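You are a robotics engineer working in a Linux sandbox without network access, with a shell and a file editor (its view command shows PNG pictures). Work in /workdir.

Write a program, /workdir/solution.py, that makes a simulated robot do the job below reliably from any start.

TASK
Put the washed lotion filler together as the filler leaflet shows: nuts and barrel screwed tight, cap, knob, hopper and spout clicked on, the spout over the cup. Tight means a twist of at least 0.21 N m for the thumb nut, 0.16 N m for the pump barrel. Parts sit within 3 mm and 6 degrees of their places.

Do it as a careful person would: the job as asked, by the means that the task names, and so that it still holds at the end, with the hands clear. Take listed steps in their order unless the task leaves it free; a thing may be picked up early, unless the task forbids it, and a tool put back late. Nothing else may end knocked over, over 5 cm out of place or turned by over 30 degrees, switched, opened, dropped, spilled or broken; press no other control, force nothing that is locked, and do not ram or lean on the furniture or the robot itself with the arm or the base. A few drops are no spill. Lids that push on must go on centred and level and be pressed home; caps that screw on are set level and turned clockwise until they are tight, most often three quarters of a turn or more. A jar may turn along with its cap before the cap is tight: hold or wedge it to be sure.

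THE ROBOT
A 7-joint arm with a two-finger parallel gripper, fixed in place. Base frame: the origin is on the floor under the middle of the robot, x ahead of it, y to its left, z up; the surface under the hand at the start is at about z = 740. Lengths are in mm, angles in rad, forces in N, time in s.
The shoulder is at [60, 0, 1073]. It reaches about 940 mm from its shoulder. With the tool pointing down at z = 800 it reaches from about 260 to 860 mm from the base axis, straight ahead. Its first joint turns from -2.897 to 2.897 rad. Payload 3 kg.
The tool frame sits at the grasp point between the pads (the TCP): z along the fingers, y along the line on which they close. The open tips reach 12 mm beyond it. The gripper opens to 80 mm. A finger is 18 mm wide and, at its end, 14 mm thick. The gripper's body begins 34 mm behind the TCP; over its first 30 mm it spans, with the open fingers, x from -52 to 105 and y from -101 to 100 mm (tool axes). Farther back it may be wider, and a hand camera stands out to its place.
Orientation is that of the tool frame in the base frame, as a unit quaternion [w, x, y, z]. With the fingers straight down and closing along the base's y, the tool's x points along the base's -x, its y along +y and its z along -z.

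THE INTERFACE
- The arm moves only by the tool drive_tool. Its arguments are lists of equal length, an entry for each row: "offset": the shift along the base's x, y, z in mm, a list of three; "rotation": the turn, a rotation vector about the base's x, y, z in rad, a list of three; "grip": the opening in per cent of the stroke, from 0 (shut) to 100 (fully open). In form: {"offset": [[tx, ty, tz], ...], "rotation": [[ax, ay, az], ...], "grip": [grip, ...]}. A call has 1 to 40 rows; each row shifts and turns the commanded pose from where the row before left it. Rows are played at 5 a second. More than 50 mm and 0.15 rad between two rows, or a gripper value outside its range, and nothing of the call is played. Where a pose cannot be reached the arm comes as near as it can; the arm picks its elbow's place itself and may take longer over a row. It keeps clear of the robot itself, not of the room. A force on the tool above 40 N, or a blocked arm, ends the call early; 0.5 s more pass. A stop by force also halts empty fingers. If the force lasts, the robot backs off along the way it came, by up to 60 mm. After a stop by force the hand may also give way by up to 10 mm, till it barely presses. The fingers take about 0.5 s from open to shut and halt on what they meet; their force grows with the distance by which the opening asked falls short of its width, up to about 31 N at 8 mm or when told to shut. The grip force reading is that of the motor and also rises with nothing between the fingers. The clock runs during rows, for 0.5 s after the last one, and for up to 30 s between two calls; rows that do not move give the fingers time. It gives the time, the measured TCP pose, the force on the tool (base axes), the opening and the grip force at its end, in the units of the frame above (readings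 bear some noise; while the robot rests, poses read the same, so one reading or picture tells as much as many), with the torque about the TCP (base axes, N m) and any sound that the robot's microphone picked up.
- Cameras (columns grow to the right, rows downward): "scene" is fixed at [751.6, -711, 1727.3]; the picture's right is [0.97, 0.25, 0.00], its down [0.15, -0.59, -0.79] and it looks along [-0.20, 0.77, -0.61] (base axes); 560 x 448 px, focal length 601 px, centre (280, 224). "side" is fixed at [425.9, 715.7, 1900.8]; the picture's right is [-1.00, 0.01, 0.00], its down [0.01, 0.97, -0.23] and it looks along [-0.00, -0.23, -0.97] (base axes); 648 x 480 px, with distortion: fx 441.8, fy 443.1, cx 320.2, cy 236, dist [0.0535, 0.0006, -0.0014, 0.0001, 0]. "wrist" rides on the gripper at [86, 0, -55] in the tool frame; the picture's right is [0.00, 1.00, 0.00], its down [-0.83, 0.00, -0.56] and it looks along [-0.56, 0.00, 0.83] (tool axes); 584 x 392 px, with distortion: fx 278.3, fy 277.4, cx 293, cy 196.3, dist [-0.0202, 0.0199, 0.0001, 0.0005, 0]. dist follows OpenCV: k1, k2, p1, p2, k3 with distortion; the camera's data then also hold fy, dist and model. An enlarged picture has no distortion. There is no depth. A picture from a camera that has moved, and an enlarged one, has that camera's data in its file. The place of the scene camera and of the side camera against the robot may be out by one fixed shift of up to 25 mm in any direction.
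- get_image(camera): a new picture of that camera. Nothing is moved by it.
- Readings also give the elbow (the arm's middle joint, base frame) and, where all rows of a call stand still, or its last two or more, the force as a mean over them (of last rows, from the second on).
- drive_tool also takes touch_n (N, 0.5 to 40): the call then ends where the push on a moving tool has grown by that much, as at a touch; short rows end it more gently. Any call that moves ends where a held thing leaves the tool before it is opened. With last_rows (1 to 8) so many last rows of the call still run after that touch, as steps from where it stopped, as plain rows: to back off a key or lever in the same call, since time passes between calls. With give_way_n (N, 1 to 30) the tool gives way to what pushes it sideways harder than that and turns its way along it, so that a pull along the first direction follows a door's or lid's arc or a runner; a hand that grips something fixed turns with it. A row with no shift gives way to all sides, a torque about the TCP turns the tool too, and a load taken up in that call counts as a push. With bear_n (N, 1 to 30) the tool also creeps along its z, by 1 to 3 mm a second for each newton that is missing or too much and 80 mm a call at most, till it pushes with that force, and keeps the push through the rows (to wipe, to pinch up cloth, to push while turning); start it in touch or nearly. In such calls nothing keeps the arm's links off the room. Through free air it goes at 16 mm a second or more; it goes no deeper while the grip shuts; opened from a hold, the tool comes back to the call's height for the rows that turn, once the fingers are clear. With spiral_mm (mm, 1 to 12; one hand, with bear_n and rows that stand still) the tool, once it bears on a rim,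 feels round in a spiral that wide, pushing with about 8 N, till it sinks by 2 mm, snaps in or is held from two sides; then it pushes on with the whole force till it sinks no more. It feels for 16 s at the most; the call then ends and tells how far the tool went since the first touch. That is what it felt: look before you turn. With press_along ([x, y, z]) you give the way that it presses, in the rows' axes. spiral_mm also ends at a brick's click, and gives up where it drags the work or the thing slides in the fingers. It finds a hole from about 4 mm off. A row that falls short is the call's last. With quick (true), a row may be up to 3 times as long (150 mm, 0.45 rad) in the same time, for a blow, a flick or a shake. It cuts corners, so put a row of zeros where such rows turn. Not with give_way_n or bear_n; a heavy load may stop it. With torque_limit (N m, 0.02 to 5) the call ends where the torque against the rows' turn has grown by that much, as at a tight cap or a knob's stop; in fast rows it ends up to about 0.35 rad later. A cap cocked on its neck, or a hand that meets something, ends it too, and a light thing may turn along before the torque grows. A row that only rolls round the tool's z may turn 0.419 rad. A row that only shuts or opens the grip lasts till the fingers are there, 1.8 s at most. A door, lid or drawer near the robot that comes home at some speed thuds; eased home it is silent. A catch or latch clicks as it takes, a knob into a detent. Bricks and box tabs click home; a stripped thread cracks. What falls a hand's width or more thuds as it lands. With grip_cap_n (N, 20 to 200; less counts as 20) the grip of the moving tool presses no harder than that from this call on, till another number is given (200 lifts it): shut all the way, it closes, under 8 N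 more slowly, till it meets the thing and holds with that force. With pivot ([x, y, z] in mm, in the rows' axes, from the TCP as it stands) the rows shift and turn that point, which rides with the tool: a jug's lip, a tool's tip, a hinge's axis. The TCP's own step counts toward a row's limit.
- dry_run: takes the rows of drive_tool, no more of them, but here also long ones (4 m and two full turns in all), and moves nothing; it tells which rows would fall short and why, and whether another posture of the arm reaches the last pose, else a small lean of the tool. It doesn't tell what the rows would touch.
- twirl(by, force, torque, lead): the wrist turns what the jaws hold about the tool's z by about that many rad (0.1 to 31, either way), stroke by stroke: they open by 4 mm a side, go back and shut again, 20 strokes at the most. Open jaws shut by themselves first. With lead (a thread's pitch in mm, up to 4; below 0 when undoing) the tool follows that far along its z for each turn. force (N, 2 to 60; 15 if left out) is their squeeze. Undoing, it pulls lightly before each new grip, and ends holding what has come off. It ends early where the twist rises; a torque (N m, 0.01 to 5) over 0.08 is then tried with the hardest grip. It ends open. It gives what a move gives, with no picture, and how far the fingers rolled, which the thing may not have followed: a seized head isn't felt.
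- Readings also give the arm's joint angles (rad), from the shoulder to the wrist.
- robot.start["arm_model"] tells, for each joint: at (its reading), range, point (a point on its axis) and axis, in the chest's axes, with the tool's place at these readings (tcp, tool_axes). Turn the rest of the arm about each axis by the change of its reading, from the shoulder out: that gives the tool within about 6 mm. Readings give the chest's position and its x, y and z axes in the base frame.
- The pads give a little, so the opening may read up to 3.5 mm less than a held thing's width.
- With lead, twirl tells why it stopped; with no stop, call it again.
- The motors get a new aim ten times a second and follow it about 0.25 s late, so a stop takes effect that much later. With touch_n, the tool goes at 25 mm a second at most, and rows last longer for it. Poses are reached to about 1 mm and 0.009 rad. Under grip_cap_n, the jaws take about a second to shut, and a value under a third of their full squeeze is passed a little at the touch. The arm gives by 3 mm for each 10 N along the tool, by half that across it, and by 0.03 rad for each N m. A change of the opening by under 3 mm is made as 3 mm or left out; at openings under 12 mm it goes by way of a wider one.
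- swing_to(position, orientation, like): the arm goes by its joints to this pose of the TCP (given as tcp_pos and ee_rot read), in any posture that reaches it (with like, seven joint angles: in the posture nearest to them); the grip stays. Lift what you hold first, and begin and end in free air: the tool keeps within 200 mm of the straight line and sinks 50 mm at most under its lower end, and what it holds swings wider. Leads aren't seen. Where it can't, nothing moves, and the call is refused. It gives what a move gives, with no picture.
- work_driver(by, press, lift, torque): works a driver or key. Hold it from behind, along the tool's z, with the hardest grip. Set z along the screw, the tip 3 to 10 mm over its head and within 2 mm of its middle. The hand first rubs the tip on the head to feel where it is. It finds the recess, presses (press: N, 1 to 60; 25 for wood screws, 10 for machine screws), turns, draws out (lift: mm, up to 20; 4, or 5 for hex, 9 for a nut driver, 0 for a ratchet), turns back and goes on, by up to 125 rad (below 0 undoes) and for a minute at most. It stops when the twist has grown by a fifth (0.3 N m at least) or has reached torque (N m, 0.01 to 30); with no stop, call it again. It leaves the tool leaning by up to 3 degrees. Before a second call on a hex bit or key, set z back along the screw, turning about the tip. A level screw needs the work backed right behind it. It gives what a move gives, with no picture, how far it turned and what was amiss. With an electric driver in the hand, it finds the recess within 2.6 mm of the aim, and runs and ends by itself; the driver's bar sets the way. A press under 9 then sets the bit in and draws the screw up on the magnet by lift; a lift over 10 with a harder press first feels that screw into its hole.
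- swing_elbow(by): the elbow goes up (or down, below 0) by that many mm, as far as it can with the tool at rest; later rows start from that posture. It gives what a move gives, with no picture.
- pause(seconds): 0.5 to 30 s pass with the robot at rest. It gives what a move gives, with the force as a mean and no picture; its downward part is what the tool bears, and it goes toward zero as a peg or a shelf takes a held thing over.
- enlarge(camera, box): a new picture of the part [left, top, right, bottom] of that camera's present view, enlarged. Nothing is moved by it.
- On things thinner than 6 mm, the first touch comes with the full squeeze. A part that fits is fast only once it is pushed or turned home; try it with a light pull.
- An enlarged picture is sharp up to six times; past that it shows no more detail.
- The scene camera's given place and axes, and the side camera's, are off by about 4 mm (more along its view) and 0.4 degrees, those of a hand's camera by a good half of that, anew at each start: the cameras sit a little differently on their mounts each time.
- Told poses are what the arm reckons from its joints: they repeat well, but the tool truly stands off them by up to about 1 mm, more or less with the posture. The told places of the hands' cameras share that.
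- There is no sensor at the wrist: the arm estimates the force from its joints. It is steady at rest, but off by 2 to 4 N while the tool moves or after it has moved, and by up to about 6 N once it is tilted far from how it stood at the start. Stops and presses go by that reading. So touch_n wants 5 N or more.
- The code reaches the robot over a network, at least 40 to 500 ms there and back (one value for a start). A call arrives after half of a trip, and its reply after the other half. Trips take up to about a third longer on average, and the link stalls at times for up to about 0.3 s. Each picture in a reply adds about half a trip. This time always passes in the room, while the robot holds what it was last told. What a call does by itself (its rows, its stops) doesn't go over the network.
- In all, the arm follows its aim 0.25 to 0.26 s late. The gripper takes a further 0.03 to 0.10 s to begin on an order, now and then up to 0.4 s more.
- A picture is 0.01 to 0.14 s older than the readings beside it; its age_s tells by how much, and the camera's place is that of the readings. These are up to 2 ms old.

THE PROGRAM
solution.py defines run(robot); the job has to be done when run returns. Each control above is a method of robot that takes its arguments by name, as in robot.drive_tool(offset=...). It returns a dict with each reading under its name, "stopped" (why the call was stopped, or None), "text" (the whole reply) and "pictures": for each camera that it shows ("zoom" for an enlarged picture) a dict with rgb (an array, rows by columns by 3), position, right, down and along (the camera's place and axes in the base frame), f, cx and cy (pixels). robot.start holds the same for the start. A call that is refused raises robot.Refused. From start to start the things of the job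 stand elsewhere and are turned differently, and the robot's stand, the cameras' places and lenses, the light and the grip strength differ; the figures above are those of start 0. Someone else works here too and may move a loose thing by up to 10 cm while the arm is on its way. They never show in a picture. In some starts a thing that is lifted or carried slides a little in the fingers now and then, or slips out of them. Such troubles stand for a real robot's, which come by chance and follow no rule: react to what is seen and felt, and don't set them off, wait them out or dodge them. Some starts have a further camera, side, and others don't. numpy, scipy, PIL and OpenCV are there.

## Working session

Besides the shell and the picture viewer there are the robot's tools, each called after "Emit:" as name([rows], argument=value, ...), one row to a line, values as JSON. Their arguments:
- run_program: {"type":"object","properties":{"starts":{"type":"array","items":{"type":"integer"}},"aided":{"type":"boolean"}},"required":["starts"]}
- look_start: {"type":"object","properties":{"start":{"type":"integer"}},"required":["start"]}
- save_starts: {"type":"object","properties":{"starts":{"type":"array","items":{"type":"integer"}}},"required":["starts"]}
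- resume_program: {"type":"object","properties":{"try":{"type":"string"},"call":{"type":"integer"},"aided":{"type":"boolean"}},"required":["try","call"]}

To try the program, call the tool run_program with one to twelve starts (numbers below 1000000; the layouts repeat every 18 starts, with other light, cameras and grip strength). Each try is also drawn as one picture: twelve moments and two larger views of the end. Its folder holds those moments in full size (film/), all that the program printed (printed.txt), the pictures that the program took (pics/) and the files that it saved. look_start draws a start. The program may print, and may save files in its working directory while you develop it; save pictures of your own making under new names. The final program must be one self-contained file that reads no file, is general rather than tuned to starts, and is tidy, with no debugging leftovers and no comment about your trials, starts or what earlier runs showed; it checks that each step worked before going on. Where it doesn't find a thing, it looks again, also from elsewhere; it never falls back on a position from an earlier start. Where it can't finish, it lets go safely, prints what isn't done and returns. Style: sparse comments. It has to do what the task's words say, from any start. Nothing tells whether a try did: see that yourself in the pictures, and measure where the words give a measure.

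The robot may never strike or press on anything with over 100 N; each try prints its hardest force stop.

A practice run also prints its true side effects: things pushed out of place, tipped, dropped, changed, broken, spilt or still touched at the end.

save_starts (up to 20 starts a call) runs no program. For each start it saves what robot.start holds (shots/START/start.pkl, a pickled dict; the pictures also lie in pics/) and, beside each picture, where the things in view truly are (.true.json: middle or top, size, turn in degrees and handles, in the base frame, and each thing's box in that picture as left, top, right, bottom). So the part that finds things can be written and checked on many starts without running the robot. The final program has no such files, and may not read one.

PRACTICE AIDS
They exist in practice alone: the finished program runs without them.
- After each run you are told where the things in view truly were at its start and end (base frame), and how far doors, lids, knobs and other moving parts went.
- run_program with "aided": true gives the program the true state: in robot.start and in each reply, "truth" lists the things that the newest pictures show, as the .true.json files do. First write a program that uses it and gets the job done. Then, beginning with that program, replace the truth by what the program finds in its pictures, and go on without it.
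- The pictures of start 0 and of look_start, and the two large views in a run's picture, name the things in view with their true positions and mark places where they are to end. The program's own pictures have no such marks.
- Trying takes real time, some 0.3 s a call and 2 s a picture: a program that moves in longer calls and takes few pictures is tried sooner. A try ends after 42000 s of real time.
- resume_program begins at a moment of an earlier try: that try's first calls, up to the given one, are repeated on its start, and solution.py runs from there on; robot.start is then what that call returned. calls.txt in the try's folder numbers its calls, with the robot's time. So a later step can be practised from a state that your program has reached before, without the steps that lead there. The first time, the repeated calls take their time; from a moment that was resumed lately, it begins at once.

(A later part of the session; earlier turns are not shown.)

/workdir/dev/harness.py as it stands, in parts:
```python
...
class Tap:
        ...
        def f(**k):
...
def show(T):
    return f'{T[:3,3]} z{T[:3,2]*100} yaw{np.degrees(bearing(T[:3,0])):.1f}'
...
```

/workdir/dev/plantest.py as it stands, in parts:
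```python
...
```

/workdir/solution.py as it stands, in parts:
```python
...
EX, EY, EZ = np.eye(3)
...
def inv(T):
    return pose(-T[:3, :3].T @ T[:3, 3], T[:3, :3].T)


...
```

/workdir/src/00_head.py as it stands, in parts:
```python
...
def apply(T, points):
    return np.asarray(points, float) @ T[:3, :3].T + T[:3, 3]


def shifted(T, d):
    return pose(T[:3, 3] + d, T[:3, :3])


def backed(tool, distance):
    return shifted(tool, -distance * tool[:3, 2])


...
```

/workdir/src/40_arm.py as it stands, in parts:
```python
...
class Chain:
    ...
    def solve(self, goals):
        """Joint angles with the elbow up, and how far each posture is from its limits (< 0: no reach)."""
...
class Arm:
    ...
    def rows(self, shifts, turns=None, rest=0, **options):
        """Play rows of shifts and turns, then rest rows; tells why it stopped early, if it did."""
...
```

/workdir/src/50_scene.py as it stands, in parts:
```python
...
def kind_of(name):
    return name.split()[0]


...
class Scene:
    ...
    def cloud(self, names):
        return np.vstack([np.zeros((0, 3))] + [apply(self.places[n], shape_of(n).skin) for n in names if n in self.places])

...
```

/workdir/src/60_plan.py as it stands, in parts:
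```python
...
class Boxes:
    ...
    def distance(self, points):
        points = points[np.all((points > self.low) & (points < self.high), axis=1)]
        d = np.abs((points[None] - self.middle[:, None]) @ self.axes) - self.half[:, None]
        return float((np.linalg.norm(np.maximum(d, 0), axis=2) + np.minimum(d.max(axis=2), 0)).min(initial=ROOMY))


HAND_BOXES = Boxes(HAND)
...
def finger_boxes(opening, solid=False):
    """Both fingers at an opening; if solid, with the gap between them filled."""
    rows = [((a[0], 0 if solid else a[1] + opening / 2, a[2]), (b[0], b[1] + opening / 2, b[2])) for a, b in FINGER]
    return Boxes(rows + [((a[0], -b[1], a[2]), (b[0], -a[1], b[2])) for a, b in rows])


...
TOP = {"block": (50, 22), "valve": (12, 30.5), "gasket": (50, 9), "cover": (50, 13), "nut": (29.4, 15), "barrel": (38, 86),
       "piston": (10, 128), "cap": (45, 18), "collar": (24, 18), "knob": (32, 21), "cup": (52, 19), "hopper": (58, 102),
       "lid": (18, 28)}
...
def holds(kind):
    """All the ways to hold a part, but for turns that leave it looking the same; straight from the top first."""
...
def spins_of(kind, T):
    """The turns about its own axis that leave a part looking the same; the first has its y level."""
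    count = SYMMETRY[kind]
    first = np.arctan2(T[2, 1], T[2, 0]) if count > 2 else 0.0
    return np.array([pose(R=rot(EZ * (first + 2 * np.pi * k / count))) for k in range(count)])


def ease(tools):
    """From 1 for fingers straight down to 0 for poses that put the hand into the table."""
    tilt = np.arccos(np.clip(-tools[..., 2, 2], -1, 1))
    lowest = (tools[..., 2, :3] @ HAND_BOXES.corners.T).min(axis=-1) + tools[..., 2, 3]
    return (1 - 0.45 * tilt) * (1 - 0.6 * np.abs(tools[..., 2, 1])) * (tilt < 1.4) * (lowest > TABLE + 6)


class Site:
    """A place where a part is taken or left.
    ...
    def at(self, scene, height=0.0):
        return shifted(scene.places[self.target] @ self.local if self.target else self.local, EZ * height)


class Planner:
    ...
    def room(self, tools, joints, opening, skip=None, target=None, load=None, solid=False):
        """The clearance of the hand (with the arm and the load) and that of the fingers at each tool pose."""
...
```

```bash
                    merit, hold, goal = both, first_hold, site
        log('plan', name, f'merit {merit:.2f}', 'seat' if goal is seat else f'via {goal.target} ' + show(goal.at(self.scene)), hold and (hold.T[:3, 3], round(float(np.arccos(-hold.T[2, 2])), 2), hold.opening))  #dev
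        return hold and (hold, grade(here, hold)[1], goal, grade(goal, hold)[1])

    def route(self, goal, opening, load):
        """The lowest way across, from above the tool to above the goal, that has room."""
        chain, start = self.chain, self.arm.tool
        first, last = chain.angles(start, self.arm.joints), chain.angles(goal, chain.solve(goal[None])[0][0])
        a, b = start[:3, 3], goal[:3, 3]
        span = np.linalg.norm((b - a)[:2])
        t = np.linspace(0, 1, int(max(span / 15, np.abs(last - first).max() / 0.1)) + 3)[:, None]
        bulge = np.abs(np.sin(np.pi * t)) ** 0.6
        line = (a + t * (b - a)) * [1, 1, 0]
        radius = np.linalg.norm(line, axis=1, keepdims=True)
        way = np.tile(np.eye(4), (len(t), 1, 1))
        lowest = max(a[2], b[2], TABLE + 165 if load is None and span > 60 else 0)
        for height in np.arange(lowest, max(lowest + 1, 1200), 20):
            for upright, pull in ((0, 0), (0, 40), (1, 0), (1, 50), (1, 120)):
                way[:, :3, 3] = unit(line) * np.maximum(radius - pull * bulge, min(radius[0], radius[-1], 430)) + EZ * height
                angles = first + t * (last - first)
                azimuth = chain.azimuth(way)[:, None]
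                angles[:, :1] += azimuth - azimuth[0] - t * (azimuth[-1] - azimuth[0])
                angles[:, 1:] *= 1 - upright * bulge
                way[:, :3, :3] = Rotation.from_euler("ZYX", angles).as_matrix() @ FLIP
                joints, reach = chain.solve(way)
                if reach[1:-1].min() > -0.06 and np.abs(np.diff(joints, axis=0)).max() < 0.45:
                    if self.room(way, joints, opening, load=load, solid=True).min() > 17:
                        return way
                    break
        raise Failed("there is no way with room")
E
cat > src/70_work.py <<'E'
# ---------------------------------------------------------------- handling

PARTS = ("base", "tray 1", "tray 2", "cover", "gasket", "block", "lid", "knob", "hopper", "barrel", "piston", "cap",
         "valve 1", "valve 2", "nut 1", "nut 2", "spout", "collar", "cup")
AROUND = np.vstack([np.eye(3), -np.eye(3)])


class Worker:
    def __init__(self, robot):
        self.arm, self.scene = Arm(robot), Scene()
        self.planner = Planner(self.arm, self.scene)
        self.built = []
        self.held = self.hold = self.grip = self.origin = None

    @property
    def load(self):
        return (shape_of(self.held), self.grip) if self.held else None

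    # ------------------------------------------------------------ moving

    def check_grip(self):
        if self.held and self.arm.opening < self.hold.width - 5:
            name, self.held = self.held, None
            raise Failed(f"the {name} slipped out of the fingers")

    def move(self, path, speed=160.0, **options):
        arm = self.arm
        stopped = arm.follow(path, speed, **options)
        self.check_grip()
        if stopped:
            raise Failed(f"the arm stopped on its way: {stopped}")
        if np.linalg.norm(arm.miss(arm.aim)[0]) > 4:
            log('  SHORT', arm.miss(arm.aim), arm.joints, arm.reading['text'][-300:])  #dev
            arm.aim = arm.tool

    def travel(self, goal, opening=None):
        """Up, across and gently down. The fingers open or shut only on the way across."""
        arm = self.arm
        opening = arm.asked if opening is None else opening
        way = self.planner.route(goal, max(opening, arm.opening), self.load)
        if way[0, 2, 3] > arm.aim[2, 3] + 1:
            self.move(way[:1], rest=0)
        arm.asked = opening
        self.move(way[1:])
        if way[-1, 2, 3] > goal[2, 3] + 1:
            self.move([goal], 25.0, touch_n=15)
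        shift, turn = arm.miss(goal)
        log('travel', goal[:3, 3], 'top', round(way[0, 2, 3]), 'miss', np.linalg.norm([shift, turn], axis=1) * [1, 100], 'dq', np.abs(arm.joints - arm.chain.solve(goal[None])[0][0]).max().round(2))  #dev
        if np.linalg.norm(shift) > 5 or np.linalg.norm(turn) > 0.05:
            self.planner.shunned.append(goal)
            raise Failed("the arm did not get where it was to go")

    def stand_clear(self):
        """Raise the empty hand well above the parts, and bring the elbow back up."""
        arm = self.arm
        azimuth = bearing(arm.tool[:3, 3])
        self.travel(pose(heading(azimuth) * 560 + EZ * (TABLE + 340), fingers_down(azimuth)))
        posture = arm.chain.solve(arm.tool[None])[0][0]
        if np.abs(posture - arm.joints).max() > 0.15:
            arm.call("swing_to", position=arm.reading["tcp_pos"], orientation=arm.reading["ee_rot"], like=posture.tolist())

    # ------------------------------------------------------------ looking

    def picture(self, points, margin=8.0):
        view = self.arm.picture((points[:, None] + margin * AROUND).reshape(-1, 3))
        view.loads = [self.load] if self.held else []
        return view

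    def station(self, azimuth):
        self.travel(pose(heading(azimuth) * 660 + EZ * (TABLE + 360), fingers_down(azimuth + np.pi / 2, -0.6)), 80)

    def calibrate(self):
        arm = self.arm
        for azimuth in (0.4, 0.0, 0.8):
            self.station(azimuth)
            views = []
            for opening in (80, 55, 30):
                arm.grip(opening)
                views.append(arm.picture(apply(arm.tool, pad_shape(opening + 16).edges[:, None, :3] + 8 * AROUND).reshape(-1, 3)))
            score = calibrate(arm.mount, views)
            log('calibrated', (inv(arm.told) @ arm.mount)[:3, 3], f'{score:.2f}')  #dev
            if score > 0.5:
                return
            arm.mount[:] = arm.told
        raise Failed("the camera does not see the finger pads")

    def survey(self, shift=0.0):
        """Look over the whole table from above and find every loose part that is not where it was."""
        scene, views = self.scene, []
        azimuths = np.radians(np.linspace(-45, 100, 12) + shift)
        for azimuth in azimuths[::1 if bearing(self.arm.tool[:3, 3]) < azimuths.mean() else -1]:
            self.station(azimuth)
            views.append(self.arm.picture(box=np.tile(self.arm.lens.size, 2) * [0.175, 0.175, 0.825, 0.825]))
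        if self.built and scene.locate("base", scene.places["base"], views).score < 0.55:
            old = {name: scene.places.pop(name) for name in ["base"] + self.built}
            scene.find(["base"], views)
            change = scene.places.get("base", old["base"]) @ inv(old["base"])
            scene.places.update({name: change @ T for name, T in old.items()})
        stray = []
        for name in PARTS:
            if name not in scene.places:
                stray.append(name)
            elif name not in self.built and name not in FIXTURES and not (name == "base" and self.built):
                fit = scene.locate(name, scene.places[name], views)
                scene.places[name] = fit.T
                stray += [name] * int(fit.score < 0.65)
        missing = scene.find(stray, views)
        log('survey: stray', stray if len(stray) < 9 else len(stray), 'missing', missing, *[f'{n} {show(scene.places[n])}' for n in stray if n in scene.places and len(stray) < 9])  #dev
        return missing

    def sight(self, name, views):
        """Fit a loose part again from close by."""
        old = self.scene.places[name]
        fit = self.scene.locate(name, old, views)
        T = fit.T
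        if SYMMETRY[kind_of(name)] > 2 and T[:3, 2] @ old[:3, 2] > 0:
            T = pose(T[:3, 3], rot(swing(old[:3, 2], T[:3, 2])) @ old[:3, :3])
        log('  sight', name, show(T), 'moved', T[:3, 3] - old[:3, 3], f'score {fit.score:.2f} seen {fit.seen:.2f}'); record('fit', name, T, views)  #dev
        if fit.score < 0.58:
            raise Failed(f"the {name} is not where it was")
        self.scene.places[name] = T
        change = inv(old) @ T
        return np.linalg.norm(change[:3, 3]) < 8 and np.linalg.norm(rotvec(change[:3, :3])) < 0.2

    def weigh_up(self):
        """Measure how the held part sits in the fingers, where it may have slid."""
        shape = shape_of(self.held)
        view = self.picture(apply(self.arm.tool @ self.grip, shape.skin), 12)
        view.loads, tool = [], view.tool

        def fit_from(slide, tip, slack):
            T = shifted(turned(tool @ self.grip, tool[:3, 1] * tip, tool[:3, 3]), -EZ * slide)
            return fit_shape(shape, T, [view], slack, axes=tool[:3, :3], centre=tool[:3, 3])

        fit = fit_from(0, 0, (2, 1, 1, 0.01, 0.04, 0.01))
        if fit.score < 0.72:
            others = [fit_from(slide, tip, (3, 1, 3, 0.02, 0.1, 0.02)) for slide in (0, 4, 8, 13) for tip in (0, -0.12, 0.12, -0.3, 0.3)]
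            fit = max([fit] + [other for other in others if other.score > fit.score + 0.03], key=lambda fit: fit.score)
        change = inv(tool) @ fit.T @ inv(self.grip)
        log('  in hand', self.held, change[:3, 3], rotvec(change[:3, :3]) * 100, f'score {fit.score:.2f} seen {fit.seen:.2f}'); record('hand', self.held, fit.T, [view])  #dev
        if fit.score < 0.45:
            raise Failed(f"the {self.held} does not sit in the fingers as it should")
        self.grip = inv(tool) @ fit.T

    def aim_at(self, site, spin):
        """Hold the part beside its seat so that the camera sees where it enters, and measure the target there."""
        arm, scene, target = self.arm, self.scene, site.target
        shape, T, wide = shape_of(target), scene.places[target], self.held in STRIPS
        entries = apply(site.at(scene, site.rise), [(x, 0, 0) for x in ((-STUD_X, STUD_X) if wide else (0,))])
        radius = 14 if wide else min(shape_of(self.held).skin[:, 0].max(), 27) + 6
        tool = site.at(scene, site.rise) @ spin @ inv(self.grip)
        side = unit(tool[:3, 1] * [1, 1, 0])
        offsets = np.array([x * np.cross(side, EZ) + y * side + z * EZ for x in (0, -30, 30) for y in (0, -45, 45) for z in (20, 50)])
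        merit = self.planner.rate([shifted(tool, d) for d in offsets], arm.opening, load=self.load)
        for k in np.flatnonzero(merit):
            view = arm.preview(shifted(tool, offsets[k]))
            view.loads = [self.load]
            trace = Trace(view, shape, T, scene.others(target, *FIXTURES))
            near = np.linalg.norm(apply(T, trace.points)[:, None] - entries, axis=2) < radius + 6
            merit[k] = merit[k] ** 0.3 * (np.sqrt(trace.weight @ near).sum() + 0.01) / (1 + np.linalg.norm(offsets[k]) / 200)
        if not merit.any():
            raise Failed(f"there is no room to look at the {target}")
        self.travel(shifted(tool, offsets[np.argmax(merit)]))
        views = [self.picture(entries, radius + 12)]
        fit = fit_shape(shape, T, views, (2, 2, 0.1, 0, 0, 0.01 * wide), scene.others(target, *FIXTURES))
        log('  target', target, offsets[np.argmax(merit)], 'moved', fit.T[:3, 3] - T[:3, 3], f'yaw {np.degrees(bearing(fit.T[:3, 0])):.2f} score {fit.score:.2f} seen {fit.seen:.2f}'); record('fit', target, fit.T, views)  #dev
        if fit.score < 0.5:
            raise Failed(f"the {target} is not where it was")
        scene.places[target] = fit.T

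    # ------------------------------------------------------------ taking and leaving

    def take(self, name, hold, spin):
        """Grip a loose part; tells False if it lies so differently that the hold has to be chosen anew."""
        arm, scene = self.arm, self.scene
        views = []
        for back in (75, 34):
            near = backed(scene.places[name] @ spin @ hold.T, back)
            self.move([near], 25.0, touch_n=12) if views else self.travel(near, hold.opening)
            views.append(self.picture(scene.cloud([name])))
            if not self.sight(name, views):
                self.move([backed(arm.aim, 75 - back)])
                return False
        T = scene.places[name] @ spin
        tool = T @ hold.T
        arm.trim(backed(tool, 28), tool[:3, 2], tool[:3, 1] if name in STRIPS else tool[:3, 2])
        arm.lower(28, 10, tool[:3, 2])
        if np.linalg.norm(arm.miss(tool)[0]) > 3:
            self.planner.shunned.append(tool)
            arm.unload()
            self.move([backed(tool, 75)], 60.0)
            raise Failed(f"the fingers met something beside the {name}")
        arm.grip(0)
        off = apply(inv(arm.tool), tool[:3, 3])
        log('  gripped', name, arm.opening, arm.reading['grasp_force'], 'off', off, arm.force)  #dev
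        if not -4.5 < arm.opening - hold.width < 2:
            arm.grip(hold.opening)
            self.move([backed(tool, 75)], 60.0)
            raise Failed(f"the fingers shut to {arm.opening:.0f} mm on the {name}")
        self.held, self.hold, self.grip = name, hold, shifted(inv(hold.T), off * [1, 0, 1])
        self.origin = scene.places.pop(name) @ spin
        return True

    def let_go(self):
        arm = self.arm
        arm.unload()
        self.scene.places[self.held] = arm.tool @ self.grip
        self.held = None
        arm.grip(self.hold.opening)
        self.move([backed(arm.aim, 75)], 60.0)

    def sink(self, site, spin):
        """Lower the held part into a site by feel; tells whether it got there."""
        arm = self.arm

        def gap():
            self.check_grip()
            return (arm.tool @ self.grip)[2, 3] - site.at(self.scene, site.rest)[2, 3]

        tool = site.at(self.scene, site.rise + 4) @ spin @ inv(self.grip)
        arm.trim(tool, idle=unit(tool[:3, 1] * [1, 1, 0]) if self.held in STRIPS else EZ)
        for attempt, touch in enumerate((7, 12, 12)):
            if attempt == 2 and site.target:
                arm.rows([], rest=3, bear_n=9, spiral_mm=3)
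                arm.aim = arm.tool
            if not arm.lower(gap() - 4 * (not site.fall), touch) and not site.fall:
                arm.lower(gap() + 3, touch, step=1.5)
            log(f'  sink gap {gap():.2f}', 'off', (arm.tool @ self.grip)[:2, 3] - site.at(self.scene)[:2, 3], arm.force)  #dev
            if gap() < 1.6:
                return True
        arm.unload()
        self.move([shifted(arm.aim, EZ * (site.rise - site.rest - gap() + 15))], 40.0)
        return False

    def set_down(self, site, spin):
        """Bring the held part to rest in a site, still in the fingers."""
        for _ in range(3):
            if site.target:
                self.aim_at(site, spin)
                self.move([site.at(self.scene, site.rise + 20) @ spin @ inv(self.grip)], 50.0)
            else:
                self.travel(site.at(self.scene, site.rise + 20) @ spin @ inv(self.grip))
            self.weigh_up()
            if self.sink(site, spin):
                return
        raise Failed(f"the {self.held} does not go in")

    def drag_near(self, name):
        """Pull a strip that lies out of reach closer by its near end."""
        arm, T = self.arm, self.scene.places[name]
        end = -np.sign(T[:3, 0] @ T[:3, 3])
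        options = [(hold, spin) for along in (60, 85, 100) for side in (1, -1) for hold in fitting(name, top_holds(name, side * along))
                   for spin in spins_of(name, T) if (spin @ hold.T)[0, 3] * end > 0]
        merit = [hold.merit * self.planner.rate([T @ spin @ hold.T], hold.opening, name, backs=(35, 75))[0] for hold, spin in options]
        if not max(merit):
            raise Failed(f"there is no hold on the {name}")
        if self.take(name, *options[int(np.argmax(merit))]):
            self.move([shifted(arm.aim, EZ * 7)], 20.0)
            self.move([shifted(arm.aim, unit(T[:3, 0] * [1, 1, 0]) * end * 70)], 25.0, touch_n=14)
            arm.lower(10, 7, step=1.5)
            self.let_go()

    # ------------------------------------------------------------ fastening

    def press(self, most):
        """Push down bit by bit until a snap is heard; tells the force that was reached."""
        arm = self.arm
        arm.rows([], rest=3)
        start, top, force = arm.force, arm.tool[2, 3], np.zeros(3)
        inward = -unit(arm.tool[:3, 3] * [1, 1, 0])
        for _ in range(24):
            if "snap" in arm.heard or force[2] > most or top - arm.tool[2, 3] > 4:
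                break
            stopped = arm.rows([-1.2 * EZ + 0.28 * force * [1, 1, 0] + 0.36 * inward * (force[2] > 1.5)], rest=2)
            force = arm.force - start
            if stopped:
                break
        log(f'  pressed {top - arm.tool[2, 3]:.1f}', force, repr(arm.heard))  #dev
        arm.unload()
        return force[2]

    def push_home(self, name, seat, height, opening):
        """Press a part down with the fingertips."""
        arm, point = self.arm, apply(seat.at(self.scene), EZ * height)
        tools = [pose(point - R @ [9 * np.sign(lean), 0, 12], R) for lean in (0, -0.7, 0.7, -0.85, 0.85)
                 for R in (fingers_down(yaw, lean) for yaw in np.arange(24) * np.pi / 12)]
        own = apply(self.scene.places[name], shape_of(name).skin)
        own = own[own[:, 2] > point[2] + 8]
        tools = [shifted(tool, EZ * 4) for tool in tools if HAND_BOXES.distance(apply(inv(tool), own)) > 4
                 and finger_boxes(opening).distance(apply(inv(tool), own)) > 1]
        merit = self.planner.rate(tools, opening, name, seat.target, rises=(8,), backs=(30, 60))
        if not merit.any():
            raise Failed(f"there is no room to press the {name}")
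        tool = tools[int(np.argmax(merit))]
        self.travel(backed(tool, 60), opening)
        self.move([shifted(tool, EZ * 6)], 25.0, touch_n=12)
        arm.trim(shifted(tool, EZ * 2))
        arm.lower(10, 6, step=1.5)
        log(f'  tips touch {arm.tool[2, 3] - tool[2, 3] + 4:.1f}', tool[:3, 2])  #dev
        force = self.press(32)
        self.move([shifted(arm.aim, EZ * 5), backed(shifted(arm.aim, EZ * 5), 60)], 60.0)
        if "snap" not in arm.heard and force < 28:
            self.planner.shunned.append(tool)
            raise Failed(f"the {name} did not click")

    def screw_tight(self, name, seat, pitch, torque):
        """Turn a part in strokes, within the widest sector in which the hand has room, until it is tight."""
        arm, hold = self.arm, holds(kind_of(name))[0]
        opening, bottom = hold.width + 16, seat.at(self.scene)[:3, 3]
        centre = np.r_[bottom[:2], self.scene.places[name][2, 3] + hold.T[2, 3]]
        yaws = bearing(bottom) - arm.chain.range[6].mean() - np.arange(-2.4, 2.41, 0.1)
        tools = [pose(centre, fingers_down(yaw)) for yaw in yaws]
        free = self.planner.rate(tools, opening, name, seat.target, rises=(bottom[2] - self.scene.places[name][2, 3],), backs=(40,)) > 0.25
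        runs = [list(run) for good, run in itertools.groupby(range(len(yaws)), free.__getitem__) if good]
        sector = max(runs, key=len, default=[])
        if len(sector) < 7:
            raise Failed(f"there is no room to turn the {name}")
        spare = max(len(sector) - 19, 2) // 2
        first, stroke = tools[sector[spare]], yaws[sector[spare]] - yaws[sector[-1 - spare]]
        log('  sector', len(sector), 'stroke', round(stroke, 2))  #dev
        self.travel(backed(first, 45), opening)
        arm.trim(backed(first, 28))
        if arm.lower(28, 10):
            raise Failed(f"the fingers met something beside the {name}")
        rolled = 0.0
        while rolled < 2 * np.pi * (seat.rest / pitch + 2.5):
            q0 = arm.joints[6]  #dev
            stopped = arm.call("twirl", by=stroke, force=15, torque=torque, lead=pitch)
            rolled += float(arm.reading.get("fingers rolled", 0.0))
            log(f'  twirl rolled {rolled:.1f} dq7 {arm.joints[6] - q0:.2f}', arm.tool[:3, 3] - centre, arm.reading.get('strokes'))  #dev
            if stopped:
                break
            arm.asked = opening
            down = min(rolled * pitch / (2 * np.pi), centre[2] - hold.T[2, 3] - bottom[2] + 0.5)
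            self.move([shifted(first, -EZ * down)])
        arm.asked = opening
        self.move([backed(arm.tool, 75)], 60.0)
        if not stopped or "twist" not in stopped:
            raise Failed(f"the {name} did not come tight: {stopped}")
        self.scene.places[name] = seat.at(self.scene)
E
cat > src/80_job.py <<'E'
# ---------------------------------------------------------------- the job

class Step:
    """A step of the leaflet. A thread is its pitch and the twist to reach; a click, the height and opening to press at."""

    def __init__(self, name, target, offset, rise, rest=0.0, fall=False, thread=None, click=None):
        self.name, self.seat, self.thread, self.click = name, Site(pose(offset), target, rise, rest, fall), thread, click


STEPS = [
    Step("block", "base", (0, ROW_Y, PLATE), 65),
    Step("valve 1", "block", (-PORT_X, 0, 12), 16),
    Step("valve 2", "block", (PORT_X, 0, 12), 16),
    Step("gasket", "base", (0, ROW_Y, 39), 37, 4, fall=True),
    Step("cover", "base", (0, ROW_Y, 43.1), 33),
    Step("nut 1", "base", (-STUD_X, ROW_Y, 53.4), 22, 7.2, thread=(1.25, 0.3)),
    Step("nut 2", "base", (STUD_X, ROW_Y, 53.4), 22, 7.2, thread=(1.25, 0.3)),
    Step("barrel", "cover", (0, 0, 10.4), 12.5, 6, thread=(3.0, 0.25)),
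    Step("piston", "barrel", (0, 0, 11.6), 84),
    Step("cap", "piston", (0, 0, 71), 64, 16, fall=True, click=(18, 16)),
    Step("collar", "piston", (0, 0, 89), 46),
    Step("knob", "piston", (0, 0, 120.8), 14.5, 1.2, click=(27, 0)),
    Step("cup", "base", (*RING, PLATE), 4),
    Step("spout", "cover", (PORT_X, 0, 10.4), 16.5, 1.3, click=(31, 12)),
    Step("hopper", "cover", (-PORT_X, 0, 10.4), 12.5, 1.3, click=(110, 44)),
    Step("lid", "hopper", (0, 0, 103), 7.5),
]


class Job(Worker):
    def get_ready(self):
        self.calibrate()
        for shift in (0, 6, -6):
            missing = self.survey(shift)
            if not missing:
                return self.scene.furnish()
        raise Failed(f"not to be seen: {', '.join(missing)}")

    def bring(self, step):
        """Take the part to its seat, by way of other places where it needs a new hold."""
        name, arm = step.name, self.arm
        for _ in range(7):
            if np.abs(arm.chain.solve(arm.tool[None])[0][0] - arm.joints).max() > 0.25:
                self.stand_clear()
            move = self.planner.next_move(name, step.seat)
            if move is None and name in STRIPS:
                self.drag_near(name)
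                continue
            if move is None:
                raise Failed(f"there is no hold on the {name}")
            hold, spin, site, turn = move
            if not self.take(name, hold, spin):
                continue
            self.move([shifted(arm.aim, EZ * 35)], 40.0)
            self.weigh_up()
            arm.heard = ""
            self.set_down(site, turn)
            if site is step.seat:
                if step.click and not site.fall and np.linalg.norm(hold.T[:2, 3]) < 10:
                    self.press(27)
                self.built.append(name)
                return self.let_go()
            self.let_go()
        raise Failed(f"the {name} cannot be brought to its seat")

    def confirm(self, step, height):
        """See that the part sits at about that height over its seat."""
        name, scene = step.name, self.scene
        shape, seat = shape_of(name), step.seat.at(scene, height)
        views = [self.picture(apply(seat, shape.skin))]
        fit = fit_shape(shape, seat, views, (0.7, 0.7, 1.5, 0.01, 0.01, 0.03), scene.others(name, *FIXTURES), centre=seat[:3, 3])
        off = inv(seat) @ fit.T
        log('  confirm', name, off[:3, 3], np.degrees(rotvec(off[:3, :3])), f'score {fit.score:.2f} seen {fit.seen:.2f}'); record('fit', name, fit.T, views); tell(kind_of(name))  #dev
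        if fit.score < 0.45 or np.linalg.norm(off[:3, 3]) > 3 or np.linalg.norm(rotvec(off[:3, :3])) > 0.08:
            self.built.remove(name)
            raise Failed(f"the {name} does not sit in its place")
        scene.places[name] = pose([*fit.T[:2, 3], seat[2, 3]], seat[:3, :3])

    def install(self, step):
        name, seat = step.name, step.seat
        if name not in self.built:
            self.bring(step)
            self.confirm(step, seat.rest if step.thread else 0.0)
        if step.thread:
            self.screw_tight(name, seat, *step.thread)
            self.confirm(step, 0.0)
        if step.click and "snap" not in self.arm.heard:
            self.push_home(name, seat, *step.click)

    def recover(self):
        """Put down what is in the fingers, and look the table over again."""
        arm = self.arm
        arm.unload()
        if self.held:
            self.set_down(Site(self.origin, rise=20.0), np.eye(4))
            self.let_go()
        self.stand_clear()
        self.survey()

    def carry_out(self, step):
        for attempt in range(6):
            try:
                if attempt:
                    self.recover()
                if step.name not in self.scene.places:
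                    raise Failed(f"the {step.name} is not to be seen")
                return self.install(step)
            except Failed as why:
                print(f"{step.name}: {why}")
                if ONCE: raise  #dev
        raise Failed(f"gave up on the {step.name}")


def run(robot):
    job, left = Job(robot), list(STEPS)
    try:
        job.get_ready()
        while left:
            job.carry_out(left[0])
            left.pop(0)
        job.stand_clear()
    except Failed as why:
        print(f"Stopped: {why}. Not done: {', '.join(step.name for step in left)}.")
E
cat > dev/harness.py <<'E'

import pickle,base64,zlib,sys,time,json,io,traceback
np.set_printoptions(precision=2,suppress=True,linewidth=200)
STATE=pickle.loads(zlib.decompress(base64.b64decode(STATE))) if STATE else None
NAMES={'filler base':'base','valve block':'block','check valve':'valve','port cover':'cover','thumb nut':'nut','pump barrel':'barrel','barrel cap':'cap','dose collar':'collar','plunger knob':'knob','drip cup':'cup','hopper lid':'lid'}
class Tap:
    def __init__(self,robot):
        self.r=robot; self.n=STATE['call'] if STATE else 0; self.Refused=robot.Refused; self.start=dict(robot.start); self.clock=0; self.truth=robot.start.get('truth')
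        if STATE:
            for k,v in STATE['start'].items(): self.start[k]=v
    def __getattr__(self,name):
        def f(**k):
            self.n+=1
            out=getattr(self.r,name)(**k)
            self.clock=out.get('clock',self.clock)
            if out.get('truth'): self.truth=out['truth']
            st=out.get('stopped') or ''
            if st and 'as much as was asked' not in st or 'heard' in out or name=='drive_tool' and set(out)-set(SKIP)-PLAIN or 'bear_n' in k:
                log('   >',name,{a:b for a,b in k.items() if a not in('offset','rotation','grip')},'|',' '.join(l for l in out['text'].split('\n') if l.split(':')[0] not in SKIP)[:420])
            return out
        return f
SKIP=('clock','tcp_pos','ee_rot','joint angles','elbow','chest position','chest axes','grasp_force','truth',"joints allow a turn about the tool's z of",'stops so far','ft_torque')
PLAIN={'stopped','text','ft_force','mean force','ft_torque','opening','pictures'}
LAG=False; VERBOSE=False; ONCE=False; TAP=None; MARKS={}; FITS=[]; LOG=open('log.txt','w'); say=print
def log(*a): say(f'[{TAP.n} {TAP.clock:.0f}s]',*a,file=LOG,flush=True)
def print(*a): log('!!',*a); say(f'[{TAP.n}]',*a)
def show(T):
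    return f'{T[:3,3]} z{T[:3,2]*100} yaw{np.degrees(bearing(T[:3,0])):.1f}'
def record(tag,name,T,views):
    FITS.append((tag,name,T.copy(),[(v.call,v.tool,v.mount.copy(),v.opening) for v in views]))
def mark(w,step):
    s=TAP.start; lens=s['pictures']['wrist']
    keep={k:s[k] for k in('arm_model','chest position','chest axes','tcp_pos')}
    keep['pictures']={'wrist':{**lens,'rgb':np.zeros(lens['rgb'].shape,np.uint8)}}
    plain=lambda o:{k:v for k,v in vars(o).items() if k not in('arm','scene','chain','robot','reading','planner','lens','hold')}
    MARKS[step]=zlib.compress(pickle.dumps(dict(call=TAP.n,step=step,start=keep,worker=plain(w),scene=plain(w.scene),arm=plain(w.arm),joints=w.arm.joints,tool=w.arm.tool)))
    log('== mark',step,f'cpu {time.process_time():.0f}'); dump()
def dump():
    pickle.dump(MARKS,open('marks.pkl','wb')); pickle.dump(FITS,open('fits.pkl','wb'))
def restore(w,robot):
    for k in('worker','scene','arm'): vars(w if k=='worker' else getattr(w,k)).update(STATE[k])
    w.arm.reading=robot.start
    if 'tcp_pos' not in robot.start: w.arm.rows([],rest=1)
def tell(*names):
    for t in TAP.truth or []:
        n=NAMES.get(t['name'],t['name'])
        if n in names: log('   truth',n,t['centre'],t['foot_top_z'],'yaw',t['yaw'],'tilt',t['tilt'],{k:v for k,v in t.items() if k not in('name','centre','size','yaw','tilt','foot_top_z','box')} or '')
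def keep_view(view,picture):
    view.call=TAP.n
    pickle.dump(dict(f=picture['f'],cx=picture['cx'],cy=picture['cy'],png=cv2.imencode('.jpg',view.rgb,[cv2.IMWRITE_JPEG_QUALITY,97,cv2.IMWRITE_JPEG_SAMPLING_FACTOR,cv2.IMWRITE_JPEG_SAMPLING_FACTOR_444])[1],tool=view.tool,mount=view.mount.copy(),opening=view.opening),open(f'v{TAP.n:04d}.pkl','wb'))
E
cat > dev/job.py <<'E'
_init,_ready,_carry=Job.__init__,Job.get_ready,Job.carry_out
def ready(self):
    if STATE: restore(self,TAP.r)
    else: _ready(self)
def carry(self,step):
    names=[s.name for s in STEPS]
    if STATE and names.index(step.name)<names.index(STATE['step']): return
    mark(self,step.name)
    if step.name==STOP: raise Failed('dev stop')
    _carry(self,step)
Job.get_ready,Job.carry_out=ready,carry
_run=run
def run(robot):
    global TAP
    TAP=Tap(robot)
    try: _run(TAP)
    except Exception: log(traceback.format_exc()); raise
    finally: dump(); say('end',TAP.n,'calls',round(TAP.clock),'s, cpu',round(time.process_time()))
E
cat > dev/build.py <<'E'
"""python3 dev/build.py final | devfile [run=FOLDER step=NAME once=1 stop=NAME]"""
import sys,glob,pickle,base64,zlib,os,re
os.chdir('/workdir')
opt=dict(a.split('=',1) for a in sys.argv[2:])
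src=[open(f).read() for f in sorted(glob.glob('src/*.py'))]
text='\n\n'.join(s.rstrip('\n')+'\n' for s in src)
if sys.argv[1]=='final':
    text=''.join(l for l in text.splitlines(True) if not l.rstrip().endswith('#dev'))
else:
    state=None
    if 'run' in opt:
        state=pickle.load(open(f'runs/{opt["run"]}/marks.pkl','rb'))[opt['step']]
        print('resume try',opt['run'],'call',pickle.loads(zlib.decompress(state))['call'])
    text+='\n\nSTATE=%r\n'%(base64.b64encode(state) if state else None)
    text+=open('dev/harness.py').read()+f'\nONCE={int(opt.get("once",0))}; STOP={opt.get("stop")!r}\n'+open(f'dev/{sys.argv[1]}.py').read()
open('solution.py','w').write(text)
compile(text,'solution.py','exec'); print(len(text.splitlines()),'lines')
E
cat > dev/p.sh <<'E'
#!/bin/bash
# print a run's log compactly: p.sh run [from-pattern] [to-pattern]
sed 's/the force on the tool changed by as much.*/TOUCH/; s/ft_force/F/; s/ft_torque/M/; s/  */ /g; s/\[ /[/g' /workdir/runs/$1/log.txt | cut -c1-${W:-200} | sed -n "/${2:-.}/,/${3:-ZZZZ}/p"
E
cat > dev/plantest.py <<'E'
exec(open('/workdir/dev/dv.py').read())
import time
S=pickle.load(open('/workdir/dev/scenes.pkl','rb'))
class FakeArm: pass
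def setup(run):
    arm=FakeArm(); arm.chain=Chain(S[run]['start']); arm.mount=S[run]['mount']; sc=Scene(); sc.places={k:v.copy() for k,v in S[run]['places'].items()}; sc.furnish()
    return arm,sc,Planner(arm,sc)
if __name__=='__main__':
  for run in sys.argv[1:] or S:
    arm,sc,pl=setup(run); out=[]; t0=time.time()
    def log(tag,name,merit,where,hold): out.append(f'{name} {merit[6:]}'+('' if where=='seat' else ' ['+where+']')+(f' l{hold[1]}' if hold and hold[1] else '')+(' tight' if hold and hold[2]-TOP.get(kind_of(name),(24,))[0]==7 else ''))
    for st in STEPS:
        for hop in range(3):
            t=time.time(); mv=pl.next_move(st.name,st.seat)
            if time.time()-t>3: out[-1]+=f' ({time.time()-t:.0f}s)'
            if not mv or mv[2] is st.seat: break
            sc.places[st.name]=mv[2].at(sc)@mv[3]
        sc.places[st.name]=st.seat.at(sc)
    print(run,int(run.split('start')[1])%18,f'{time.time()-t0:.0f}s',' | '.join(o for o in out if not(o.split()[-1][0].isdigit() and float(o.split()[-1])>0.6)),flush=True)
E
python3 dev/plantest.py
```

```text
022_start19 1 16s block 0.00 | valve 1 0.37 | valve 2 0.37 | gasket 0.00 | barrel 0.00 | piston 0.47 | spout 0.00 [via None [475.77 270.85 757.07] z[100.  -0.  -0.] yaw90.0] l1.57 | spout 0.00 [via None [475.77 270.85 757.07] z[100.  -0.  -0.] yaw90.0] l1.57 | spout 0.00 [via None [475.77 270.85 757.07] z[100.  -0.  -0.] yaw90.0] l1.57 | hopper 0.78 l0.25
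022_start27 9 12s block 0.00 | valve 1 0.37 | valve 2 0.37 | cover 0.75 l0.25 | barrel 0.00 | piston 0.47 | spout 0.00 | hopper 0.78 l0.25 | lid 0.78 l0.25
023_start18 0 14s valve 1 0.36 | valve 2 0.36 | piston 0.47 | spout 0.00 [via None [516.14 162.66 757.15] z[100.  -0.  -0.] yaw90.0] l1.57 | spout 0.00 [via None [516.14 162.66 757.15] z[100.  -0.  -0.] yaw90.0] l1.57 | spout 0.00 [via None [516.14 162.66 757.15] z[100.  -0.  -0.] yaw90.0] l1.57 | hopper 0.78 l0.25
023_start20 2 15s valve 1 0.36 | valve 2 0.36 | nut 2 0.37 l0.6 | barrel 0.00 | piston 0.47 | spout 0.00 [via None [546.01 201.03 757.06] z[100.  -0.  -0.] yaw90.0] l1.57 | spout 0.00 [via None [546.01 201.03 757.06] z[100.  -0.  -0.] yaw90.0] l1.57 | spout 0.00 [via None [546.01 201.03 757.06] z[100.  -0.  -0.] yaw90.0] l1.57 | hopper 0.78 l0.25
023_start21 3 15s block 0.09 l0.45 tight | valve 1 0.36 | valve 2 0.36 | gasket 0.54 | barrel 0.10 [via None [ 97.25 679.98 763.81] z[  -0. -100.    0.] yaw180.0] l1.85 | barrel 0.31 l1.1 | piston 0.47 | spout 0.00 [via None [539.19 271.81 757.02] z[-100.   -0.   -0.] yaw-90.0] l1.57 | spout 0.00 [via None [539.19 271.81 757.02] z[-100.   -0.   -0.] yaw-90.0] l1.57 | spout 0.00 [via None [539.19 271.81 757.02] z[-100.   -0.   -0.] yaw-90.0] l1.57 | hopper 0.78 l0.25
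023_start23 5 16s valve 1 0.36 | valve 2 0.36 | barrel 0.17 [via None [481.   515.11 763.76] z[  -0. -100.    0.] yaw180.0] l1.85 | barrel 0.34 l1.1 | piston 0.47 | spout 0.00 [via None [ 528.2  -173.77  756.95] z[-100.   -0.   -0.] yaw-90.0] l1.57 | spout 0.00 [via None [ 528.2  -173.77  756.95] z[-100.   -0.   -0.] yaw-90.0] l1.57 | spout 0.00 [via None [ 528.2  -173.77  756.95] z[-100.   -0.   -0.] yaw-90.0] l1.57 | hopper 0.78 l0.25
023_start24 6 14s block 0.47 l0.45 | valve 1 0.37 | valve 2 0.37 | barrel 0.00 | piston 0.47 | cup 0.62 l0.45 | spout 0.00 [via None [ 459.35 -125.19  757.11] z[100.  -0.  -0.] yaw90.0] l1.57 | spout 0.00 [via None [ 459.35 -125.19  757.11] z[100.  -0.  -0.] yaw90.0] l1.57 | spout 0.00 [via None [ 459.35 -125.19  757.11] z[100.  -0.  -0.] yaw90.0] l1.57 | hopper 0.60 l0.25
023_start26 8 13s block 0.25 l0.25 | valve 1 0.37 | valve 2 0.37 | nut 2 0.46 l0.45 | barrel 0.25 l1.1 | piston 0.47 | cup 0.62 l0.45 | spout 0.00 | hopper 0.75 l0.25
023_start30 12 14s valve 1 0.36 | valve 2 0.36 | barrel 0.09 [via None [ 65.29 602.98 763.89] z[  0. 100.   0.] yaw-0.0] l1.3 | barrel 0.30 l1.3 | piston 0.47 | spout 0.30 l0.25 | hopper 0.08 [via None [491.1  176.56 773.71] z[ 86.6 -50.    0. ] yaw-120.0] l1.57 | hopper 0.15 l0.6
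023_start33 15 19s valve 1 0.37 | valve 2 0.33 l0.25 (3s) | nut 2 0.56 l0.25 | barrel 0.15 [via None [387.92 344.23 764.  ] z[86.6 50.   0. ] yaw-60.0] l1.57 | barrel 0.33 l1.1 | piston 0.47 | cup 0.76 l0.25 | spout 0.00 [via None [395.76 401.56 757.17] z[100.  -0.  -0.] yaw90.0] l1.57 | spout 0.00 [via None [395.76 401.56 757.17] z[100.  -0.  -0.] yaw90.0] l1.57 | spout 0.00 [via None [395.76 401.56 757.17] z[100.  -0.  -0.] yaw90.0] l1.57 | hopper 0.79 l0.25 | lid 0.79 l0.25
024_start31 13 40s valve 1 0.36 | valve 2 0.36 | cover 0.51 l0.45 | nut 2 0.34 l0.6 | barrel 0.00 | piston 0.47 | cup 0.00 [via None [534.23 169.16 745.06] z[  0.   0. 100.] yaw0.0] (8s) | cup 0.00 [via None [534.23 169.16 745.06] z[  0.   0. 100.] yaw0.0] (7s) | cup 0.00 [via None [534.23 169.16 745.06] z[  0.   0. 100.] yaw0.0] (7s) | spout 0.00 [via None [511.57 234.55 757.  ] z[100.  -0.  -0.] yaw90.0] l1.57 | spout 0.00 [via None [511.57 234.55 757.  ] z[100.  -0.  -0.] yaw90.0] l1.57 | spout 0.00 [via None [511.57 234.55 757.  ] z[100.  -0.  -0.] yaw90.0] l1.57 | hopper 0.77 l0.25
024_start35 17 17s block 0.00 | valve 1 0.37 | valve 2 0.37 | barrel 0.00 | piston 0.47 | spout 0.00 [via None [542.26 269.19 757.1 ] z[-100.   -0.   -0.] yaw-90.0] l1.57 tight | spout 0.00 [via None [542.26 269.19 757.1 ] z[-100.   -0.   -0.] yaw-90.0] l1.57 | spout 0.00 [via None [542.26 269.19 757.1 ] z[-100.   -0.   -0.] yaw-90.0] l1.57 | hopper 0.14 [via None [567.15 197.46 773.8 ] z[-86.6  50.    0. ] yaw60.0] l1.57 | hopper 0.27 l0.6
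```

```bash
cd /workdir; cat > dev/diag.py <<'E'
__name__='x'; exec(open('/workdir/dev/plantest.py').read())
def upto(run,name):
    arm,sc,pl=setup(run)
    for st in STEPS:
        if st.name==name: return arm,sc,pl,st
        sc.places[st.name]=st.seat.at(sc)
def diag(run,name,where='here',top=8,flt=lambda h:True):
    arm,sc,pl,st=upto(run,name); site=Site(sc.places[name],rise=15.) if where=='here' else st.seat; T=site.at(sc,site.rest); rows=[]
    for h in holds(kind_of(name)):
        if not flt(h): continue
        for s in spins_of(kind_of(name),T):
            t=T@s@h.T; e=ease(t)
            if not e: continue
            way=np.array([t,shifted(t,EZ*(site.rise-site.rest+20))]+[backed(t,d) for d in (25,50,75)]); q,r=arm.chain.solve(way); hand,f=pl.room(way,q,h.opening,name,site.target)
            R=h.T[:3,:3]; lean=np.arctan2(-R[2,0],-R[2,2]); lean=-lean if 0 else lean
            worst=min((HAND_BOXES.distance(apply(inv(t),sc.cloud([n]))),n) for n in sc.places if n!=name); fw=min((finger_boxes(round(h.opening)).distance(apply(inv(t),sc.cloud([n]))),n) for n in sc.places if n!=name)
            rows.append((min(hand.min()/3,f.min(),r.min()*30+1,3)+e,f'p{h.T[:3,3]} lean {lean:.2f} y{R[:,1]} op{h.opening-h.width:.0f} ease {e:.2f} reach {r.min():.2f} hand {hand.min():.0f} ({worst[1]} {worst[0]:.0f}) fing {f.min():.1f} ({fw[1]} {fw[0]:.0f})'))
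    print(run,name,where,show(T),len(rows))
    for r in sorted(rows,key=lambda r:-r[0])[:top]: print('   ',r[1])
E
cat > /tmp/d.py <<'E'
exec(open('/workdir/dev/diag.py').read())
print({k:len(holds(k)) for k in list(TOP)+['spout']})
diag('022_start19','block',top=4); diag('022_start19','gasket',top=3); diag('023_start21','block',top=3);diag('024_start35','block',top=3)
for r in ('022_start19','022_start27','023_start20','023_start24','024_start31','024_start35'): diag(r,'barrel',top=3)
diag('024_start31','cup','seat',top=3); diag('023_start18','spout','seat',top=5); diag('023_start18','spout',top=5)
E
python3 /tmp/d.py
```

```text
{'block': 34, 'valve': 42, 'gasket': 38, 'cover': 70, 'nut': 42, 'barrel': 74, 'piston': 38, 'cap': 42, 'collar': 42, 'knob': 42, 'cup': 42, 'hopper': 22, 'lid': 28, 'spout': 482}
022_start19 block here [197.32 808.75 744.8 ] z[  0.   0. 100.] yaw126.2 68
    p[ 0.    0.   23.85] lean 0.25 y[0. 1. 0.] op12 ease 0.89 reach 0.26 hand -0 (cover 22) fing 6.1 (tray 2 6)
    p[ 0.    0.   23.85] lean 0.25 y[0. 1. 0.] op7 ease 0.89 reach 0.26 hand -0 (cover 22) fing 6.1 (tray 2 6)
    p[ 0.    0.   24.72] lean -0.45 y[0. 1. 0.] op12 ease 0.80 reach 0.09 hand -5 (cover 17) fing 5.8 (tray 2 6)
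    p[ 0.    0.   24.72] lean -0.45 y[0. 1. 0.] op7 ease 0.80 reach 0.09 hand -5 (cover 17) fing 5.8 (tray 2 6)
022_start19 gasket here [ 71.56 716.9  752.78] z[  0.   0. 100.] yaw-53.8 76
    p[18.  0.  9.] lean -0.00 y[0. 1. 0.] op7 ease 1.00 reach 0.73 hand 21 (cover 21) fing -0.1 (cover -0)
    p[18.    0.   10.85] lean -0.25 y[0. 1. 0.] op7 ease 0.89 reach 0.35 hand 17 (cover 17) fing -0.1 (cover -0)
    p[18.    0.   10.85] lean 0.25 y[0. 1. 0.] op7 ease 0.89 reach 0.81 hand 17 (cover 17) fing -0.1 (cover -0)
023_start21 block here [234.01 768.45 745.01] z[  0.   0. 100.] yaw-45.3 68
    p[-18.     0.    24.72] lean -0.45 y[0. 1. 0.] op7 ease 0.80 reach 0.31 hand 22 (cover 22) fing 1.1 (cover 1)
    p[18.  0. 22.] lean -0.00 y[0. 1. 0.] op7 ease 1.00 reach 0.09 hand 25 (barrel 25) fing 0.9 (cover 1)
    p[-18.     0.    23.85] lean -0.25 y[0. 1. 0.] op7 ease 0.89 reach 0.10 hand 24 (cover 24) fing 1.0 (cover 1)
024_start35 block here [240.92 810.84 744.93] z[  0.   0. 100.] yaw-57.6 68
    p[ 0.    0.   23.85] lean 0.25 y[0. 1. 0.] op12 ease 0.89 reach 0.03 hand -2 (barrel 25) fing 6.1 (tray 2 6)
    p[ 0.    0.   23.85] lean 0.25 y[0. 1. 0.] op7 ease 0.89 reach 0.03 hand -2 (barrel 25) fing 6.1 (tray 2 6)
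    p[-18.     0.    23.85] lean 0.25 y[0. 1. 0.] op12 ease 0.89 reach 0.30 hand -8 (cover 18) fing 6.6 (tray 2 7)
022_start19 barrel here [616.74 393.64 763.72] z[-95.37 -30.06  -0.  ] yaw107.5 160
    p[ 0.  0. 45.] lean 1.57 y[0. 1. 0.] op12 ease 1.00 reach 0.84 hand -8 (hopper -8) fing 1.5 (knob 2)
    p[ 0.  0. 45.] lean 1.57 y[0. 1. 0.] op7 ease 1.00 reach 0.84 hand -8 (hopper -8) fing 3.8 (knob 4)
    p[ 0.  0. 45.] lean -1.57 y[0. 1. 0.] op12 ease 1.00 reach 0.98 hand -8 (hopper -8) fing 1.5 (knob 2)
022_start27 barrel here [725.01 328.59 763.73] z[-72.72  68.64  -0.  ] yaw46.7 160
    p[ 0.  0. 78.] lean 1.85 y[0. 1. 0.] op12 ease 0.87 reach 0.73 hand 3 (piston 3) fing 12.9 (spout 13)
    p[ 0.  0. 78.] lean 1.85 y[0. 1. 0.] op7 ease 0.87 reach 0.73 hand 3 (piston 3) fing 14.1 (spout 15)
    p[ 0.  0. 62.] lean 1.85 y[0. 1. 0.] op7 ease 0.87 reach 0.71 hand 19 (piston 19) fing 0.9 (spout 1)
023_start20 barrel here [719.35 339.01 763.73] z[-99.71  -7.62  -0.  ] yaw94.4 160
    p[ 0.  0. 62.] lean 1.85 y[0. 1. 0.] op12 ease 0.87 reach 0.66 hand 1 (hopper 1) fing 0.5 (spout 0)
    p[ 0.  0. 62.] lean 1.85 y[0. 1. 0.] op7 ease 0.87 reach 0.66 hand 1 (hopper 1) fing 0.5 (spout 0)
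    p[ 0.  0. 62.] lean -1.85 y[0. 1. 0.] op12 ease 0.87 reach 0.66 hand 1 (hopper 1) fing 0.5 (spout 0)
023_start24 barrel here [688.19 -97.23 763.69] z[-99.02  13.98   0.  ] yaw82.0 160
    p[ 0.  0. 45.] lean -1.57 y[0. 1. 0.] op12 ease 1.00 reach 0.97 hand -8 (hopper -8) fing -0.2 (spout -0)
    p[ 0.  0. 45.] lean -1.57 y[0. 1. 0.] op7 ease 1.00 reach 0.97 hand -8 (hopper -8) fing 1.6 (spout 2)
    p[ 0.  0. 45.] lean 1.57 y[0. 1. 0.] op12 ease 1.00 reach 0.49 hand -8 (hopper -8) fing -0.2 (spout -0)
024_start31 barrel here [545.54 334.55 763.68] z[98.06 19.6  -0.  ] yaw-78.7 160
    p[ 0.  0. 62.] lean -1.57 y[0. 1. 0.] op12 ease 1.00 reach 0.87 hand -8 (hopper -8) fing -2.2 (spout -2)
    p[ 0.  0. 62.] lean -1.57 y[0. 1. 0.] op7 ease 1.00 reach 0.87 hand -8 (hopper -8) fing -2.2 (spout -2)
    p[ 0.  0. 62.] lean 1.57 y[0. 1. 0.] op12 ease 1.00 reach 0.97 hand -8 (hopper -8) fing -2.2 (spout -2)
024_start35 barrel here [642.3  332.54 763.76] z[-59.7   80.23   0.  ] yaw36.7 160
    p[ 0.  0. 45.] lean 1.85 y[0. 1. 0.] op12 ease 0.87 reach 0.90 hand -1 (piston -1) fing 14.2 (tray 1 23)
    p[ 0.  0. 45.] lean 1.85 y[0. 1. 0.] op7 ease 0.87 reach 0.90 hand -1 (piston -1) fing 14.2 (base 25)
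    p[ 0.  0. 45.] lean -1.85 y[0. 1. 0.] op12 ease 0.87 reach 0.87 hand -1 (piston -1) fing 14.2 (tray 1 23)
024_start31 cup seat [390.3  614.51 750.91] z[  0.   0. 100.] yaw133.4 432
    p[ 0.    0.   20.85] lean -0.25 y[0. 1. 0.] op12 ease 0.89 reach 0.57 hand -6 (barrel 2) fing 8.6 (base 9)
    p[ 0.    0.   20.85] lean -0.25 y[0. 1. 0.] op7 ease 0.89 reach 0.57 hand -6 (barrel 2) fing 8.6 (base 9)
    p[ 0.    0.   20.85] lean 0.25 y[0. 1. 0.] op12 ease 0.89 reach 0.55 hand -6 (barrel 25) fing 8.6 (base 9)
023_start18 spout seat [429.26 439.83 794.63] z[  0.   0. 100.] yaw-45.9 302
    p[  0. -50.  59.] lean -0.25 y[1. 0. 0.] op12 ease 0.89 reach 0.50 hand 16 (cap 16) fing 25.0 (barrel 25)
    p[  0. -50.  59.] lean -0.25 y[1. 0. 0.] op7 ease 0.89 reach 0.50 hand 16 (cap 16) fing 25.0 (barrel 25)
    p[  0. -50.  59.] lean 0.25 y[-1.  0.  0.] op12 ease 0.89 reach 0.50 hand 16 (cap 16) fing 25.0 (barrel 25)
    p[  0. -50.  59.] lean 0.25 y[-1.  0.  0.] op7 ease 0.89 reach 0.50 hand 16 (cap 16) fing 25.0 (barrel 25)
    p[  0. -50.  59.] lean -0.45 y[1. 0. 0.] op12 ease 0.80 reach 0.39 hand 24 (cap 24) fing 25.0 (barrel 25)
023_start18 spout here [630.05 249.   756.94] z[ 98.77 -15.64   0.  ] yaw81.0 64
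    p[-6.  0. 19.] lean 1.57 y[0. 1. 0.] op12 ease 0.90 reach 1.00 hand 22 (hopper 22) fing 8.1 (barrel 25)
    p[-6.  0. 19.] lean 1.57 y[0. 1. 0.] op7 ease 0.90 reach 1.00 hand 22 (hopper 22) fing 8.9 (barrel 25)
    p[-6.  0. 19.] lean -1.57 y[-0. -1.  0.] op12 ease 0.90 reach 0.93 hand 22 (hopper 22) fing 8.1 (barrel 25)
    p[-6.  0. 19.] lean -1.57 y[-0. -1.  0.] op7 ease 0.90 reach 0.93 hand 22 (hopper 22) fing 8.9 (barrel 25)
    p[-5.8   1.55 19.  ] lean -1.57 y[-0.26 -0.97  0.  ] op7 ease 0.84 reach 0.95 hand 21 (hopper 21) fing 3.6 (barrel 25)
```

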